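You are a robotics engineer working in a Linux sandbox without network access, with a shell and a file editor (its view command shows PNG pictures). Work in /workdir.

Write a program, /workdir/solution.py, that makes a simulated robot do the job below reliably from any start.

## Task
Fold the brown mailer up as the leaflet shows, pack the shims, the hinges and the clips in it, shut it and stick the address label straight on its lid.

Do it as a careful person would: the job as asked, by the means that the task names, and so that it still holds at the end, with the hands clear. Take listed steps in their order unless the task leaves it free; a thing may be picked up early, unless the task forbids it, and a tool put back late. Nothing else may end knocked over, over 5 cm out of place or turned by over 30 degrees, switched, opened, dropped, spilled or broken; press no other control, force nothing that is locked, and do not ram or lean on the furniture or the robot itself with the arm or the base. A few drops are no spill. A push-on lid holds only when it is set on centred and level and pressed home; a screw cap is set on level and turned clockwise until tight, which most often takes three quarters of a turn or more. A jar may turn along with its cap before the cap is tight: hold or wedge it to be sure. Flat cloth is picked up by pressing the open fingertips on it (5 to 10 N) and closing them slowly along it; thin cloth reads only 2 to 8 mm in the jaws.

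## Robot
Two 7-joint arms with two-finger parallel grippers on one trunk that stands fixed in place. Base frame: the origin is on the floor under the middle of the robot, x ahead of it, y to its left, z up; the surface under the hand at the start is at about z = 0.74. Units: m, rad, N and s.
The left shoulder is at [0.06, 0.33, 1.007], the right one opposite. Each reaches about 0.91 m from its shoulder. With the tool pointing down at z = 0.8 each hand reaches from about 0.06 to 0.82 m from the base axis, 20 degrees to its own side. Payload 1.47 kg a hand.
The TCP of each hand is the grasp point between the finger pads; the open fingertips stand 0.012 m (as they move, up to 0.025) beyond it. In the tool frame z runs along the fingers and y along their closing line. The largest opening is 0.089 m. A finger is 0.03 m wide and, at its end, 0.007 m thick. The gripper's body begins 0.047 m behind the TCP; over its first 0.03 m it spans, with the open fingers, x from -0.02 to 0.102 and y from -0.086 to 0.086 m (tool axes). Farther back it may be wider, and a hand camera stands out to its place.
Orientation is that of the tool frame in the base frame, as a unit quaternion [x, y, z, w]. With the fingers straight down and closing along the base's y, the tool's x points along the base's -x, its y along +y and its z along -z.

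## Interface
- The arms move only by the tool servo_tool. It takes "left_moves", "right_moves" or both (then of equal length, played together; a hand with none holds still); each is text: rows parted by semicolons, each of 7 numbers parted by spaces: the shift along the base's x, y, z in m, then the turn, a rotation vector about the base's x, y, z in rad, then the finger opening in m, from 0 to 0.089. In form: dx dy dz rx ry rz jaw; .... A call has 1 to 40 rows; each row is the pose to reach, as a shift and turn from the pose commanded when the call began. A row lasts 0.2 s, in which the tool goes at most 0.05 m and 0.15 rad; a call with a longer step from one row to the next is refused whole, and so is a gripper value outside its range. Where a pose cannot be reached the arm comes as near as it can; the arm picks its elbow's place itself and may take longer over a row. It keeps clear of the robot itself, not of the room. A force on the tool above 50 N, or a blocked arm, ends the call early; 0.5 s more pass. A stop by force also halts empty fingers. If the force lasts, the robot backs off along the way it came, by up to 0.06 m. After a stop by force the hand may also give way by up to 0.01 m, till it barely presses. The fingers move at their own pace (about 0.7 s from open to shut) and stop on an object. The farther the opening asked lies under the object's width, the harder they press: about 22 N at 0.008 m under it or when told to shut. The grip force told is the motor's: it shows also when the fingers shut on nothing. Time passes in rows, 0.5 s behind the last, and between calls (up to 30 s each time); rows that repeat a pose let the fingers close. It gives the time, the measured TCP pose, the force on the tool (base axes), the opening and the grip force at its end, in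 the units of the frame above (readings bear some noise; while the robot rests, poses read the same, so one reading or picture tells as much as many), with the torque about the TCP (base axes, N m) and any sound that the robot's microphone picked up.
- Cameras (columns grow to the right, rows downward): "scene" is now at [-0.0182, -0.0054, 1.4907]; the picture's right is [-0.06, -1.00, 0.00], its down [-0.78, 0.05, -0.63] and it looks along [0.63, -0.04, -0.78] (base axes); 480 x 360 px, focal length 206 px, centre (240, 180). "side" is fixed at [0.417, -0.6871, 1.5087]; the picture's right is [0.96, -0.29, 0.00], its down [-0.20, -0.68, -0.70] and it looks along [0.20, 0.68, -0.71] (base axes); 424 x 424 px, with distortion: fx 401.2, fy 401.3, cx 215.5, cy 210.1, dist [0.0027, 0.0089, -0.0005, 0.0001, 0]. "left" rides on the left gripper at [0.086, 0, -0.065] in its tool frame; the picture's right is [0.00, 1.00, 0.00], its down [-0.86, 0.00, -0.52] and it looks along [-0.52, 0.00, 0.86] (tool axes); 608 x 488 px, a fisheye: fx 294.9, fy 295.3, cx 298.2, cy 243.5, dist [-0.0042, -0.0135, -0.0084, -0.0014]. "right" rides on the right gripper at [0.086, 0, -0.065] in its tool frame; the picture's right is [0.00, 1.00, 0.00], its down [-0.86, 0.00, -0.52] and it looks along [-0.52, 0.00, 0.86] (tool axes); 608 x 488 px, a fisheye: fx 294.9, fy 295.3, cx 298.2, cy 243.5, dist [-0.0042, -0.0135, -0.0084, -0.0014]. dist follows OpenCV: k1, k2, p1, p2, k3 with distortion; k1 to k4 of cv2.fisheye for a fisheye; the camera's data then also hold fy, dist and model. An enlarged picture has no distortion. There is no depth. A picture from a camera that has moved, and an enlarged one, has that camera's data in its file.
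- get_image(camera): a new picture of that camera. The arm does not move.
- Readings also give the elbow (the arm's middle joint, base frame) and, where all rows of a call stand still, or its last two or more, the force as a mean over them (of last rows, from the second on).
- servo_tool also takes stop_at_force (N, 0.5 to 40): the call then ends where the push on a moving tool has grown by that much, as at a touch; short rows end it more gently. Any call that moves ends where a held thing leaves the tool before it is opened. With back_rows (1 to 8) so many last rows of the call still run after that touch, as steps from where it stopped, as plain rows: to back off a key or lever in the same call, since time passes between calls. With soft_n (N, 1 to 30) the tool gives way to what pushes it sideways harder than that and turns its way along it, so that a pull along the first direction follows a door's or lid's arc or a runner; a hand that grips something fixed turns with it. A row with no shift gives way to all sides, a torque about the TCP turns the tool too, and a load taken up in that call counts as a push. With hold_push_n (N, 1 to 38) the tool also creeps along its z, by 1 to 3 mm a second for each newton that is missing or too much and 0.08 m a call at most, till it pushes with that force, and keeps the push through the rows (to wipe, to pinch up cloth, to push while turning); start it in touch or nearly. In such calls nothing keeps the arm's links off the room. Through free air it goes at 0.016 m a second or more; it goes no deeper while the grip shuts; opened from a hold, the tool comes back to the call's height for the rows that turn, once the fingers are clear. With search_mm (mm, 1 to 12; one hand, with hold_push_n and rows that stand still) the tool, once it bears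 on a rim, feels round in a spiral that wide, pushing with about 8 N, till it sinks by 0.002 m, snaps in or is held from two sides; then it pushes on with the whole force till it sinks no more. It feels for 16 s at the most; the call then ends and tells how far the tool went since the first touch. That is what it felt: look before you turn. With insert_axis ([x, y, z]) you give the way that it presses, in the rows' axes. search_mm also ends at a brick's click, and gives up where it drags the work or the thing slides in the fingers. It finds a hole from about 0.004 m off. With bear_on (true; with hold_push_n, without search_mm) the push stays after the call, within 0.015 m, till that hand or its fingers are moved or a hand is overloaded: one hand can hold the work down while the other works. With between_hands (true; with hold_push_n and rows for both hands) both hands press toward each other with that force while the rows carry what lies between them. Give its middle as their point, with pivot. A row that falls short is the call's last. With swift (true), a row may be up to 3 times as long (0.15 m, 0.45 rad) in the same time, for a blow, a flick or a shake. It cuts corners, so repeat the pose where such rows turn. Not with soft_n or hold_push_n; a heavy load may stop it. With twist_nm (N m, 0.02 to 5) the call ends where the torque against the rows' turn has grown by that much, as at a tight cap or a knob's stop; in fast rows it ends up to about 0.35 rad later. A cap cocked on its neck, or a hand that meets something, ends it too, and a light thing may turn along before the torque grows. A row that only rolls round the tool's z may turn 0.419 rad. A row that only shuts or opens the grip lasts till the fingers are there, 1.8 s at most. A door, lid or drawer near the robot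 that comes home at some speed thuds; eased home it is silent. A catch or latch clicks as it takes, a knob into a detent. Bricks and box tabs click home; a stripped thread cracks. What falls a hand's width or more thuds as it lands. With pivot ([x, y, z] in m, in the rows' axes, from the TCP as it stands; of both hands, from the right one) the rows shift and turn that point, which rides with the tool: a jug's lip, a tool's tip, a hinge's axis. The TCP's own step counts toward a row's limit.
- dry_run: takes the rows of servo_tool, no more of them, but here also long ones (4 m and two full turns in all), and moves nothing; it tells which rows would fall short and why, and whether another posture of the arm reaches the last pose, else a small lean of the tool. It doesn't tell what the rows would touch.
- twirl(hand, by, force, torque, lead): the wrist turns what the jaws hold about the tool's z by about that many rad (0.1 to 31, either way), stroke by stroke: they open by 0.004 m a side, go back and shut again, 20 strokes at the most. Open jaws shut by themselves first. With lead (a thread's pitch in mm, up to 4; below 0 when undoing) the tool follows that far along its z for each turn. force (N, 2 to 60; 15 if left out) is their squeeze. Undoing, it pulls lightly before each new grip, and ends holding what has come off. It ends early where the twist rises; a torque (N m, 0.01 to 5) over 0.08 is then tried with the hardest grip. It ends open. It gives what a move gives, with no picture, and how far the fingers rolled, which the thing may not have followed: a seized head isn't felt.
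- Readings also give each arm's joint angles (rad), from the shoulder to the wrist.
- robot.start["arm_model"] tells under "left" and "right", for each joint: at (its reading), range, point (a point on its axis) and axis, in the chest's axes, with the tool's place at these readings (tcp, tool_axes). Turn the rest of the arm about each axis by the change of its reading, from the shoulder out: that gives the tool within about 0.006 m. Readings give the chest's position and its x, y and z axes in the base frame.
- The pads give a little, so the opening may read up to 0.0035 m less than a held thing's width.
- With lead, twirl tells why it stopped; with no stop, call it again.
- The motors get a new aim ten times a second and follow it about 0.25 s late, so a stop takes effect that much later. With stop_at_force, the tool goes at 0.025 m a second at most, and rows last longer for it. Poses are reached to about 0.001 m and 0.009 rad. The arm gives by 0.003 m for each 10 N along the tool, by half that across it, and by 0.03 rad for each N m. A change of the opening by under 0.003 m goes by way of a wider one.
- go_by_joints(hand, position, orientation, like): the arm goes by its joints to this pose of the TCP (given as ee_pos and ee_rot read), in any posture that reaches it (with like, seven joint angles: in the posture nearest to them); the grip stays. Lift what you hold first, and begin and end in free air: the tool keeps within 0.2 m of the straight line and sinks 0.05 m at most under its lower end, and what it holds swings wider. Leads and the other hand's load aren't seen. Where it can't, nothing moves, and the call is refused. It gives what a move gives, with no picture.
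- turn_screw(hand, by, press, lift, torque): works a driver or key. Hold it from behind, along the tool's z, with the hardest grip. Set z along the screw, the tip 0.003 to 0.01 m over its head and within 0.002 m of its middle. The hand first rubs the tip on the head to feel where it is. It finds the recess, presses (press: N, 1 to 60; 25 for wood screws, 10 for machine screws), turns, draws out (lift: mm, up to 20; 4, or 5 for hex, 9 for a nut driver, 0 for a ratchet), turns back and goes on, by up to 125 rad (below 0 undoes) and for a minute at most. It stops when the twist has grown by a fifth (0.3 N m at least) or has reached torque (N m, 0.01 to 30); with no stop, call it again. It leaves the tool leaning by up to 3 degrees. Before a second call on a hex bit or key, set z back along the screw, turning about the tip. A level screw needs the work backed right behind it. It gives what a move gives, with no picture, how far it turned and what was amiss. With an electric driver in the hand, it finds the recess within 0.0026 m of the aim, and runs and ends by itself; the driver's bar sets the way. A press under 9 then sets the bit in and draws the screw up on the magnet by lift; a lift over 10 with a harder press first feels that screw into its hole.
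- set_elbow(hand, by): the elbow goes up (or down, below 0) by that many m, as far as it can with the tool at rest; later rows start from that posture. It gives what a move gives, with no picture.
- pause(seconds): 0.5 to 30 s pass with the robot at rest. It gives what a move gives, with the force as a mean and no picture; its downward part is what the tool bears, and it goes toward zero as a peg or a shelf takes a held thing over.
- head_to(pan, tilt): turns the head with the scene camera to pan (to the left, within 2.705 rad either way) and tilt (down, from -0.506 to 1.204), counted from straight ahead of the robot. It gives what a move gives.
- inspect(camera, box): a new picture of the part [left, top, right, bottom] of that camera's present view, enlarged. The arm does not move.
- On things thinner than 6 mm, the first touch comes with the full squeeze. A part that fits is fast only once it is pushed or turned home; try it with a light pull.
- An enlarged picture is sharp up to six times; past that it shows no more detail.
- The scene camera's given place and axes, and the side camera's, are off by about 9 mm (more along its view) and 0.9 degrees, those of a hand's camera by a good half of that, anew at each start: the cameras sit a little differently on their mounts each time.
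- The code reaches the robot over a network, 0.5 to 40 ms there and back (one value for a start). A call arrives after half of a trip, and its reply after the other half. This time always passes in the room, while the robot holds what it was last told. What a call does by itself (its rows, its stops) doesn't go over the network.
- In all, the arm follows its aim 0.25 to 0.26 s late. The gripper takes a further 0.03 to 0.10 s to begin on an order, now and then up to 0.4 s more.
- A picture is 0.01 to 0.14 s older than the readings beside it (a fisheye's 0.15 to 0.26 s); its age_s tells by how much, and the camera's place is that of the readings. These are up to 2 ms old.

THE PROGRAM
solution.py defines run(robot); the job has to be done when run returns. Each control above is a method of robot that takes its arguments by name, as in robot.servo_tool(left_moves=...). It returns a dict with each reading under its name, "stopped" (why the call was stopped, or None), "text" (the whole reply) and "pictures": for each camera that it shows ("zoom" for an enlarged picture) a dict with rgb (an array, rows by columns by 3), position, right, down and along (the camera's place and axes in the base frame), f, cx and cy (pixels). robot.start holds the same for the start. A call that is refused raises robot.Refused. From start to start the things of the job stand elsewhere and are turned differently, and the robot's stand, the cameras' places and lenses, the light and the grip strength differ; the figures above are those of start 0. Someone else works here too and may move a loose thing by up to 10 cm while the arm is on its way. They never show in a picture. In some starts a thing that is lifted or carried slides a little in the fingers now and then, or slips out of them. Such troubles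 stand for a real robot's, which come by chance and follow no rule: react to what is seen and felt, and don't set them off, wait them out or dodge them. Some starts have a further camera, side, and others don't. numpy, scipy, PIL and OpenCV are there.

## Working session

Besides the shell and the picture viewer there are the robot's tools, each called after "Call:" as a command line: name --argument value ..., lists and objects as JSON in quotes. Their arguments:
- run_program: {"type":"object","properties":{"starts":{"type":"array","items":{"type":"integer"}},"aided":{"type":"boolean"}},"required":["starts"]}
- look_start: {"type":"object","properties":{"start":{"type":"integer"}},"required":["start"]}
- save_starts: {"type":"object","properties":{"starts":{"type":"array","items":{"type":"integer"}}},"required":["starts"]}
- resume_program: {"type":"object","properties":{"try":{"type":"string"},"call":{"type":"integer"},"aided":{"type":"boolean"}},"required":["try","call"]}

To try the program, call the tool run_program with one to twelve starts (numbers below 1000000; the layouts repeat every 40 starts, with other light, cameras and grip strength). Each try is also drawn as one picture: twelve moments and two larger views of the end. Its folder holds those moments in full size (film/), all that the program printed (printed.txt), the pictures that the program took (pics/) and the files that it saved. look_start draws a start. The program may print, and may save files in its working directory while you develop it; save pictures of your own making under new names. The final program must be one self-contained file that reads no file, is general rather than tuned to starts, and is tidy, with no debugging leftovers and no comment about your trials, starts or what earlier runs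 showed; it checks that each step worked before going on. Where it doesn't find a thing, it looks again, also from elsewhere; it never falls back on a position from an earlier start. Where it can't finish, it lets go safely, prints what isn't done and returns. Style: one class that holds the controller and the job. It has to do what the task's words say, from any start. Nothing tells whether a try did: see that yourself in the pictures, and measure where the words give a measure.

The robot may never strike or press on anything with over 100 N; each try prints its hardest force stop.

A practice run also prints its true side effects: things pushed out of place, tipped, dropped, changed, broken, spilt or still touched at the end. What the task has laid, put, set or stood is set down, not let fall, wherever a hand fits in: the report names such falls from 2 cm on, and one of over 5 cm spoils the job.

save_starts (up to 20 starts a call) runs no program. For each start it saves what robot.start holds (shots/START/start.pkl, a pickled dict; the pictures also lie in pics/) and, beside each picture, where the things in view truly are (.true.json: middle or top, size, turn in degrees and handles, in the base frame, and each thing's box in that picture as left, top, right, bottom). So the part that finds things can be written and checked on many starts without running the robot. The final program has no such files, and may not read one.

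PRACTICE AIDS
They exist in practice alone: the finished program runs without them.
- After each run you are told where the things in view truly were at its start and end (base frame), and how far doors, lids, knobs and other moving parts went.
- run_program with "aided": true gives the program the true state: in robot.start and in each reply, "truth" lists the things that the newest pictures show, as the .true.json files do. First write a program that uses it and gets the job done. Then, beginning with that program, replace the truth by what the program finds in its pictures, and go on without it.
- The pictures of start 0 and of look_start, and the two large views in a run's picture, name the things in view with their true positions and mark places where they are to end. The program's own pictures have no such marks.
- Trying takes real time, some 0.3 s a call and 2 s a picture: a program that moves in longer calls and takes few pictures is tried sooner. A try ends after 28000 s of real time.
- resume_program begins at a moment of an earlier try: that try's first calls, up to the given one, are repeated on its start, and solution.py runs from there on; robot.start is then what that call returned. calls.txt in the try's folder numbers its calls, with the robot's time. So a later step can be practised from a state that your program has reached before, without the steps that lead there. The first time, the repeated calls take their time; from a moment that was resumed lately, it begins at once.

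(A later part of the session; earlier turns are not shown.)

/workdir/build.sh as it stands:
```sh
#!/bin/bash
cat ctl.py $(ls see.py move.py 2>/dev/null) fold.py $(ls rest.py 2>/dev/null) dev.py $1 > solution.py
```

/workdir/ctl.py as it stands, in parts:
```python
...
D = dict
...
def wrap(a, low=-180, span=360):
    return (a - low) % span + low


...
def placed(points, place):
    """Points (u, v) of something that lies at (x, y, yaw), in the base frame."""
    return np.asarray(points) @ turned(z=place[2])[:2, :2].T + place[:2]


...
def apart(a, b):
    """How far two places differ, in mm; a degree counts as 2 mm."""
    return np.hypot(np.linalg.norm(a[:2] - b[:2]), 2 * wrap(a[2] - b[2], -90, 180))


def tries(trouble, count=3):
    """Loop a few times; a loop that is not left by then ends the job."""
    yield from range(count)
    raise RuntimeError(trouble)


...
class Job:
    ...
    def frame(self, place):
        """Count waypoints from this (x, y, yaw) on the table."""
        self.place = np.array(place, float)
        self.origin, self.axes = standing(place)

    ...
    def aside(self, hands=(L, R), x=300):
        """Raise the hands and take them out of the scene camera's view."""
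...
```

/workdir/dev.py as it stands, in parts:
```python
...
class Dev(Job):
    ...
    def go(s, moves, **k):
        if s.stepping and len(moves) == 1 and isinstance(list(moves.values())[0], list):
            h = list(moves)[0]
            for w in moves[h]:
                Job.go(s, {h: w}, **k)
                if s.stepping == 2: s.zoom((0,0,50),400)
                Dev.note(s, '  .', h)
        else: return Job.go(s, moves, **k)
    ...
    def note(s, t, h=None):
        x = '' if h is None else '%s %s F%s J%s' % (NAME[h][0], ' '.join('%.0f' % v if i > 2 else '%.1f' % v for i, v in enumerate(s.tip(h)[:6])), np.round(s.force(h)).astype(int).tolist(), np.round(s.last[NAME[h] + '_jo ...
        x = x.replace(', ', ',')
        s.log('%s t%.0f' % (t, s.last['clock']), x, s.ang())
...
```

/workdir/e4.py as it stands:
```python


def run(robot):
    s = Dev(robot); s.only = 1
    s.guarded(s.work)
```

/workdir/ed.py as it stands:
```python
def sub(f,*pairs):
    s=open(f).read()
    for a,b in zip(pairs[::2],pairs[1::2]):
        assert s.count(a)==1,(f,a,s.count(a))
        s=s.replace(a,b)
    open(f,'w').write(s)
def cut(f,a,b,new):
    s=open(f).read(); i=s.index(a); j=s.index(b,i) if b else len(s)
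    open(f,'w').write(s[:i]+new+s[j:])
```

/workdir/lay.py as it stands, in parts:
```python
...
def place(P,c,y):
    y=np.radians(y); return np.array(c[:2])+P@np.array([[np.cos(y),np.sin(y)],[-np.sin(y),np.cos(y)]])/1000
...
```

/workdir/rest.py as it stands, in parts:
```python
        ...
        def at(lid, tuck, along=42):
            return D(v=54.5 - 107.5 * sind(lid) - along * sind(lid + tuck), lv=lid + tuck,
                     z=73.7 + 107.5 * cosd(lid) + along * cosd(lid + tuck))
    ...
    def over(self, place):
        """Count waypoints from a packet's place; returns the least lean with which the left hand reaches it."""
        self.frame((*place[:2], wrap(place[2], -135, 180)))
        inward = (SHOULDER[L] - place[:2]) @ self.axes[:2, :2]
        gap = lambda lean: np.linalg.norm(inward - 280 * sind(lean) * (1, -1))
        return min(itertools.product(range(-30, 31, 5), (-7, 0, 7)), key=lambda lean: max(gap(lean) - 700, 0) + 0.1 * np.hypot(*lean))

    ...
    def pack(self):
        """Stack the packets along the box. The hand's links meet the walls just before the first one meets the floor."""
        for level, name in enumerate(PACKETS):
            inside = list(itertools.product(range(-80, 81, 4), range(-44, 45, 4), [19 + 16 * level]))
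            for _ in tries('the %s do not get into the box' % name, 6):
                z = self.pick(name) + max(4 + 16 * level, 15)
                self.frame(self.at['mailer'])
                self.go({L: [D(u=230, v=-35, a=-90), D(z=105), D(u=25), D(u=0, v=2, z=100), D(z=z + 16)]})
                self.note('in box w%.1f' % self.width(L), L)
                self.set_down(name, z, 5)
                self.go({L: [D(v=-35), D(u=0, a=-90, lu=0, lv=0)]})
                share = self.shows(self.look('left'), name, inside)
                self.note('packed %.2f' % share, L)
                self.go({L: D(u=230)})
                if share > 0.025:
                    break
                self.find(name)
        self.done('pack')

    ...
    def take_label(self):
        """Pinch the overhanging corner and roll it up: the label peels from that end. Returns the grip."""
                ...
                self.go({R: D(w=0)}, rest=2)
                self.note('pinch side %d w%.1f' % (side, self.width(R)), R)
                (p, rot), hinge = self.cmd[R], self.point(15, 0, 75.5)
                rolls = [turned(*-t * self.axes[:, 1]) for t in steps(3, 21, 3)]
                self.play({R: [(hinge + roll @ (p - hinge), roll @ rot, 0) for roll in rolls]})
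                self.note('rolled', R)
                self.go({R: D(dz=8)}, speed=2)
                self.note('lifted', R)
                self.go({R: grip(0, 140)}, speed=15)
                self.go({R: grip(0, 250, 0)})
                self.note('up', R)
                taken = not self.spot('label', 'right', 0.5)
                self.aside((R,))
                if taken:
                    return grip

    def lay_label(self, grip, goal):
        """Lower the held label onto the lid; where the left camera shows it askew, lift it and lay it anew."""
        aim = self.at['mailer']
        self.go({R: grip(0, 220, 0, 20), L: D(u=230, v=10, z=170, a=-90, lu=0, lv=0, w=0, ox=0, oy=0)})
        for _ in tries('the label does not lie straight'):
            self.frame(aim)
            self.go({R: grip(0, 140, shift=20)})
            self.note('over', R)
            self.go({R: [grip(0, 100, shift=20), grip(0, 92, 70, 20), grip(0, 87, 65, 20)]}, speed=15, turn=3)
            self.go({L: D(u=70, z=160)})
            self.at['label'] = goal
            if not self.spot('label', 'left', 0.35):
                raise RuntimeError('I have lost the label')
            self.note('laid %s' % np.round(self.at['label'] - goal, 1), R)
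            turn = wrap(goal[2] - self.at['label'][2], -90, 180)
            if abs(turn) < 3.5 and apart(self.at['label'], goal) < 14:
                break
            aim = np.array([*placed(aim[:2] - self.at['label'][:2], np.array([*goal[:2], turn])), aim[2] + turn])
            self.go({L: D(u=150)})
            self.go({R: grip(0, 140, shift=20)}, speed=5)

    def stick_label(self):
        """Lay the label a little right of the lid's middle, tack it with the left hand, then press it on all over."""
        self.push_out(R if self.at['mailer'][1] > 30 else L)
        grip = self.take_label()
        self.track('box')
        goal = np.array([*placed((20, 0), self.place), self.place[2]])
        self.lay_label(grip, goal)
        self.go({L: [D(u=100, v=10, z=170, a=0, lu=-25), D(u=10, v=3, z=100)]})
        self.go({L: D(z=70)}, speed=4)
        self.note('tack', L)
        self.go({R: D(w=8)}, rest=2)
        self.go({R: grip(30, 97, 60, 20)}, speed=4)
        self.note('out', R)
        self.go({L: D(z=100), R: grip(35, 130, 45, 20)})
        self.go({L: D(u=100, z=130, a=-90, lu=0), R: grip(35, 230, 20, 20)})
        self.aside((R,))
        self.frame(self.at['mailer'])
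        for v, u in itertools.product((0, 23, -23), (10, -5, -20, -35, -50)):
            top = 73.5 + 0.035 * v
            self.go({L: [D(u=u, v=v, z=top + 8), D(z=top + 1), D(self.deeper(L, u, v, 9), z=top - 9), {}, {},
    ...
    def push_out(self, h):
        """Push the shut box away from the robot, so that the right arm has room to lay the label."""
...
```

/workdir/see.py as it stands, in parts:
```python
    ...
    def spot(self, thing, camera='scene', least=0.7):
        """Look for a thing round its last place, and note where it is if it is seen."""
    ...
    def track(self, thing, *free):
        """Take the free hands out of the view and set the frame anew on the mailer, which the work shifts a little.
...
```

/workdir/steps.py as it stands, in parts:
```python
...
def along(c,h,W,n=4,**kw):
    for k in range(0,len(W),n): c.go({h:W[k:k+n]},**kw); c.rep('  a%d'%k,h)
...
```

```bash
cd /workdir; cat runs/099*/log.txt | cut -c1-150
```

```text
0 .......... .......... .......... [0.2, 0.5, -0.4, 1.6, 0.2, 1.0, 0.2]
1 .......... .......... .....wWWWW [0.2, 0.1, -0.6, 2.2, 0.1, 0.9, -0.4]
2 .......... .......... ..wWWWWWWW [0.3, 0.2, -0.5, 2.0, 0.1, 0.9, -0.6]
3 XXXX...... XXXX...... ........ww [0.2, -0.0, -0.3, 2.3, -0.0, 0.8, 0.5]
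4 .......... .......... ....wWWWWW [0.2, 0.7, -0.5, 1.3, 0.3, 1.2, -0.2]
5 .......... .......... ....wWWWWW [0.2, 0.3, -0.5, 2.0, 0.1, 0.9, -0.3]
6 .......XXX .......XXX .wwWWWWWWw [0.3, 0.4, -0.5, 1.8, 0.2, 1.0, -0.8]
7 XXXXX.X... XXXXX.X... ........ww [0.1, -0.2, -0.2, 2.5, -0.1, 0.8, 0.6]
8 XXXX...... XXXX...... .........w [0.2, -0.1, -0.3, 2.4, -0.0, 0.8, 0.5]
9 .......... .......... .wWWWWWWWW [0.4, 0.0, -0.6, 2.3, 0.0, 0.8, -0.7]
10 .......... .......... ........ww [0.2, 0.6, -0.4, 1.5, 0.2, 1.1, 0.1]
11 .......... X......... ....wWWWWW [0.3, 0.4, -0.3, 1.8, 0.2, 1.0, -0.1]
12 XXX....... XXX....... .....wWWWW [0.2, -0.4, -0.4, 2.7, -0.2, 0.9, -0.1]
13 XX........ XX........ ......wWWW [0.2, -0.3, -0.6, 2.5, -0.2, 0.8, -0.1]
14 X......... XX........ ....wWWWWW [0.3, -0.2, -0.5, 2.5, -0.1, 0.8, -0.1]
15 X......... .......... ....wWWWWW [0.2, -0.3, -0.7, 2.5, -0.2, 0.9, -0.4]
16 X......... X......... ....wWWWWW [0.3, -0.1, -0.5, 2.4, -0.1, 0.8, -0.2]
17 .......... XX........ ....wWWWWW [0.3, 0.1, -0.3, 2.2, 0.0, 0.8, -0.0]
18 .......... .......... .wWWWWWWWW [0.4, -0.0, -0.5, 2.4, -0.0, 0.8, -0.5]
19 .......... X......... .......wwW [0.2, 0.5, -0.4, 1.7, 0.2, 1.0, -0.1]
20 XXX....... XXX....... .......wWW [0.2, -0.1, -0.4, 2.4, -0.1, 0.8, 0.3]
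21 ........XX ........XX .wWWWWWWWW [0.3, 0.2, -0.6, 2.1, 0.2, 0.9, -0.9]
22 XXX....... XXX....... ......wWWW [0.2, -0.1, -0.3, 2.4, -0.0, 0.8, 0.3]
23 .......... .......... ..wWWWWWWW [0.3, 0.0, -0.4, 2.3, 0.0, 0.9, -0.2]
24 .......... .......... ...wWWWWWW [0.3, 0.2, -0.6, 2.1, 0.1, 0.9, -0.4]
25 .......... .......... .......... [0.2, 0.3, -0.4, 1.9, 0.1, 0.9, 0.1]
26 .......XXX .......XXX WWWWWWWWWW [0.4, 0.2, -0.8, 2.1, 0.2, 0.9, -1.2]
27 XXX....... XXX....... .......wWW [0.1, -0.2, -0.4, 2.5, -0.1, 0.8, 0.3]
28 .......... X......... ...wWWWWWW [0.3, 0.1, -0.4, 2.2, 0.1, 0.9, -0.1]
29 XXXX.X.... XXXXXX.... .........w [0.1, -0.2, -0.2, 2.5, -0.1, 0.8, 0.5]
30 .........X .........X ..wWWWWWWW [0.3, 0.3, -0.4, 1.9, 0.2, 0.9, -0.6]
31 .......... .......... .......wwW [0.3, 0.6, -0.3, 1.5, 0.2, 1.1, 0.1]
32 .......... .......... ...wWWWWWW [0.3, 0.2, -0.5, 2.1, 0.1, 0.9, -0.5]
33 .......... X......... .....wWWWW [0.3, 0.2, -0.5, 2.1, 0.1, 0.9, -0.2]
34 .......... .......... ..wWWWWWWW [0.3, 0.1, -0.4, 2.1, 0.1, 0.9, -0.3]
35 ........XX ........XX ....wWWWWW [-0.0, 0.6, -0.7, 1.6, 0.4, 1.1, -0.7]
36 .......... .......... .......wWW [0.2, 0.4, -0.4, 1.9, 0.2, 1.0, 0.2]
37 .......... .......... ....wWWWWW [0.3, 0.1, -0.6, 2.2, 0.1, 0.9, -0.3]
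38 .......... .......... ...wWWWWWW [0.3, 0.1, -0.5, 2.2, 0.0, 0.8, -0.2]
39 .......... .......... wWWWWWWWWW [0.4, -0.2, -0.6, 2.5, -0.1, 0.8, -0.6]
```

```bash
cd /workdir && cat > tmp/p95.py <<'E'
from ed import *
sub('rest.py', '''                self.go({R: grip(0, 140)}, speed=15)
                self.go({R: grip(0, 250, 0)})
                self.note('up', R)
                taken = not self.spot('label', 'right', 0.5)
                self.aside((R,))
                if taken:
                    return grip
''', '''                self.go({R: [grip(0, 140), grip(0, 170)]}, speed=15)
                self.note('up', R)
                self.at['feeder'] = self.at['label']
                return grip
''')
cut('rest.py', "    def lay_label(self, grip, goal):", "        self.frame(self.at['mailer'])\n        for v, u in", '''    def lay_label(self, grip, goal):
        """Lower the held label onto the lid; where the left camera shows it askew, lift it and lay it anew.
        False if no label has come along."""
        aim = self.at['mailer'] - (0, 0, 1)
        self.go({R: grip(0, 170, shift=20), L: D(u=230, v=10, z=170, a=-90, lu=0, lv=0, w=0, ox=0, oy=0)})
        for _ in tries('the label does not lie straight'):
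            self.frame(aim)
            self.go({R: grip(0, 140, shift=20)})
            self.note('over', R)
            self.go({R: [grip(0, 100, shift=20), grip(0, 92, 70, 20), grip(0, 87, 65, 20)]}, speed=15, turn=3)
            self.go({L: D(u=70, z=160)})
            self.at['label'] = goal
            if not self.spot('label', 'left', 0.35):
                return False
            self.note('laid %s' % np.round(self.at['label'] - goal, 1), R)
            turn = wrap(goal[2] - self.at['label'][2], -90, 180)
            if abs(turn) < 3.5 and apart(self.at['label'], goal) < 14:
                return True
            aim = np.array([*placed(aim[:2] - self.at['label'][:2], np.array([*goal[:2], turn])), aim[2] + turn])
            self.go({L: D(u=150)})
            self.go({R: grip(0, 140, shift=20)}, speed=5)

    def leave_lid(self, grip):
        """Take the right hand back to the feeder by the way that it came."""
        self.go({R: [grip(35, 130, 60, 20), grip(35, 170, 75, 20)]})
        self.frame(self.at['feeder'])
        self.go({R: grip(35, 170)})

    def stick_label(self):
        """Lay the label a little right of the lid's middle, tack it with the left hand, then press it on all over."""
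        self.push_out(R if self.at['mailer'][1] > 30 else L)
        for _ in tries('the label does not get onto the lid'):
            grip = self.take_label()
            self.track('box')
            goal = np.array([*placed((20, 0), self.place), self.place[2]])
            if self.lay_label(grip, goal):
                break
            self.go({L: D(u=230)})
            self.leave_lid(grip)
            self.at['label'] = self.at['feeder']
        self.go({L: [D(u=100, v=10, z=170, a=0, lu=-25), D(u=10, v=3, z=100)]})
        self.go({L: D(z=70)}, speed=4)
        self.note('tack', L)
        self.go({R: D(w=8)}, rest=2)
        self.go({R: grip(30, 97, 60, 20)}, speed=4)
        self.note('out', R)
        self.go({L: [D(z=100), D(u=100, z=130, a=-90, lu=0)]})
        self.leave_lid(grip)
        self.note('left lid', R)
''')
E
PYTHONPATH=. python3 tmp/p95.py && ./build.sh e4.py && python3 -c "import solution"
```

```text
(no output)
```

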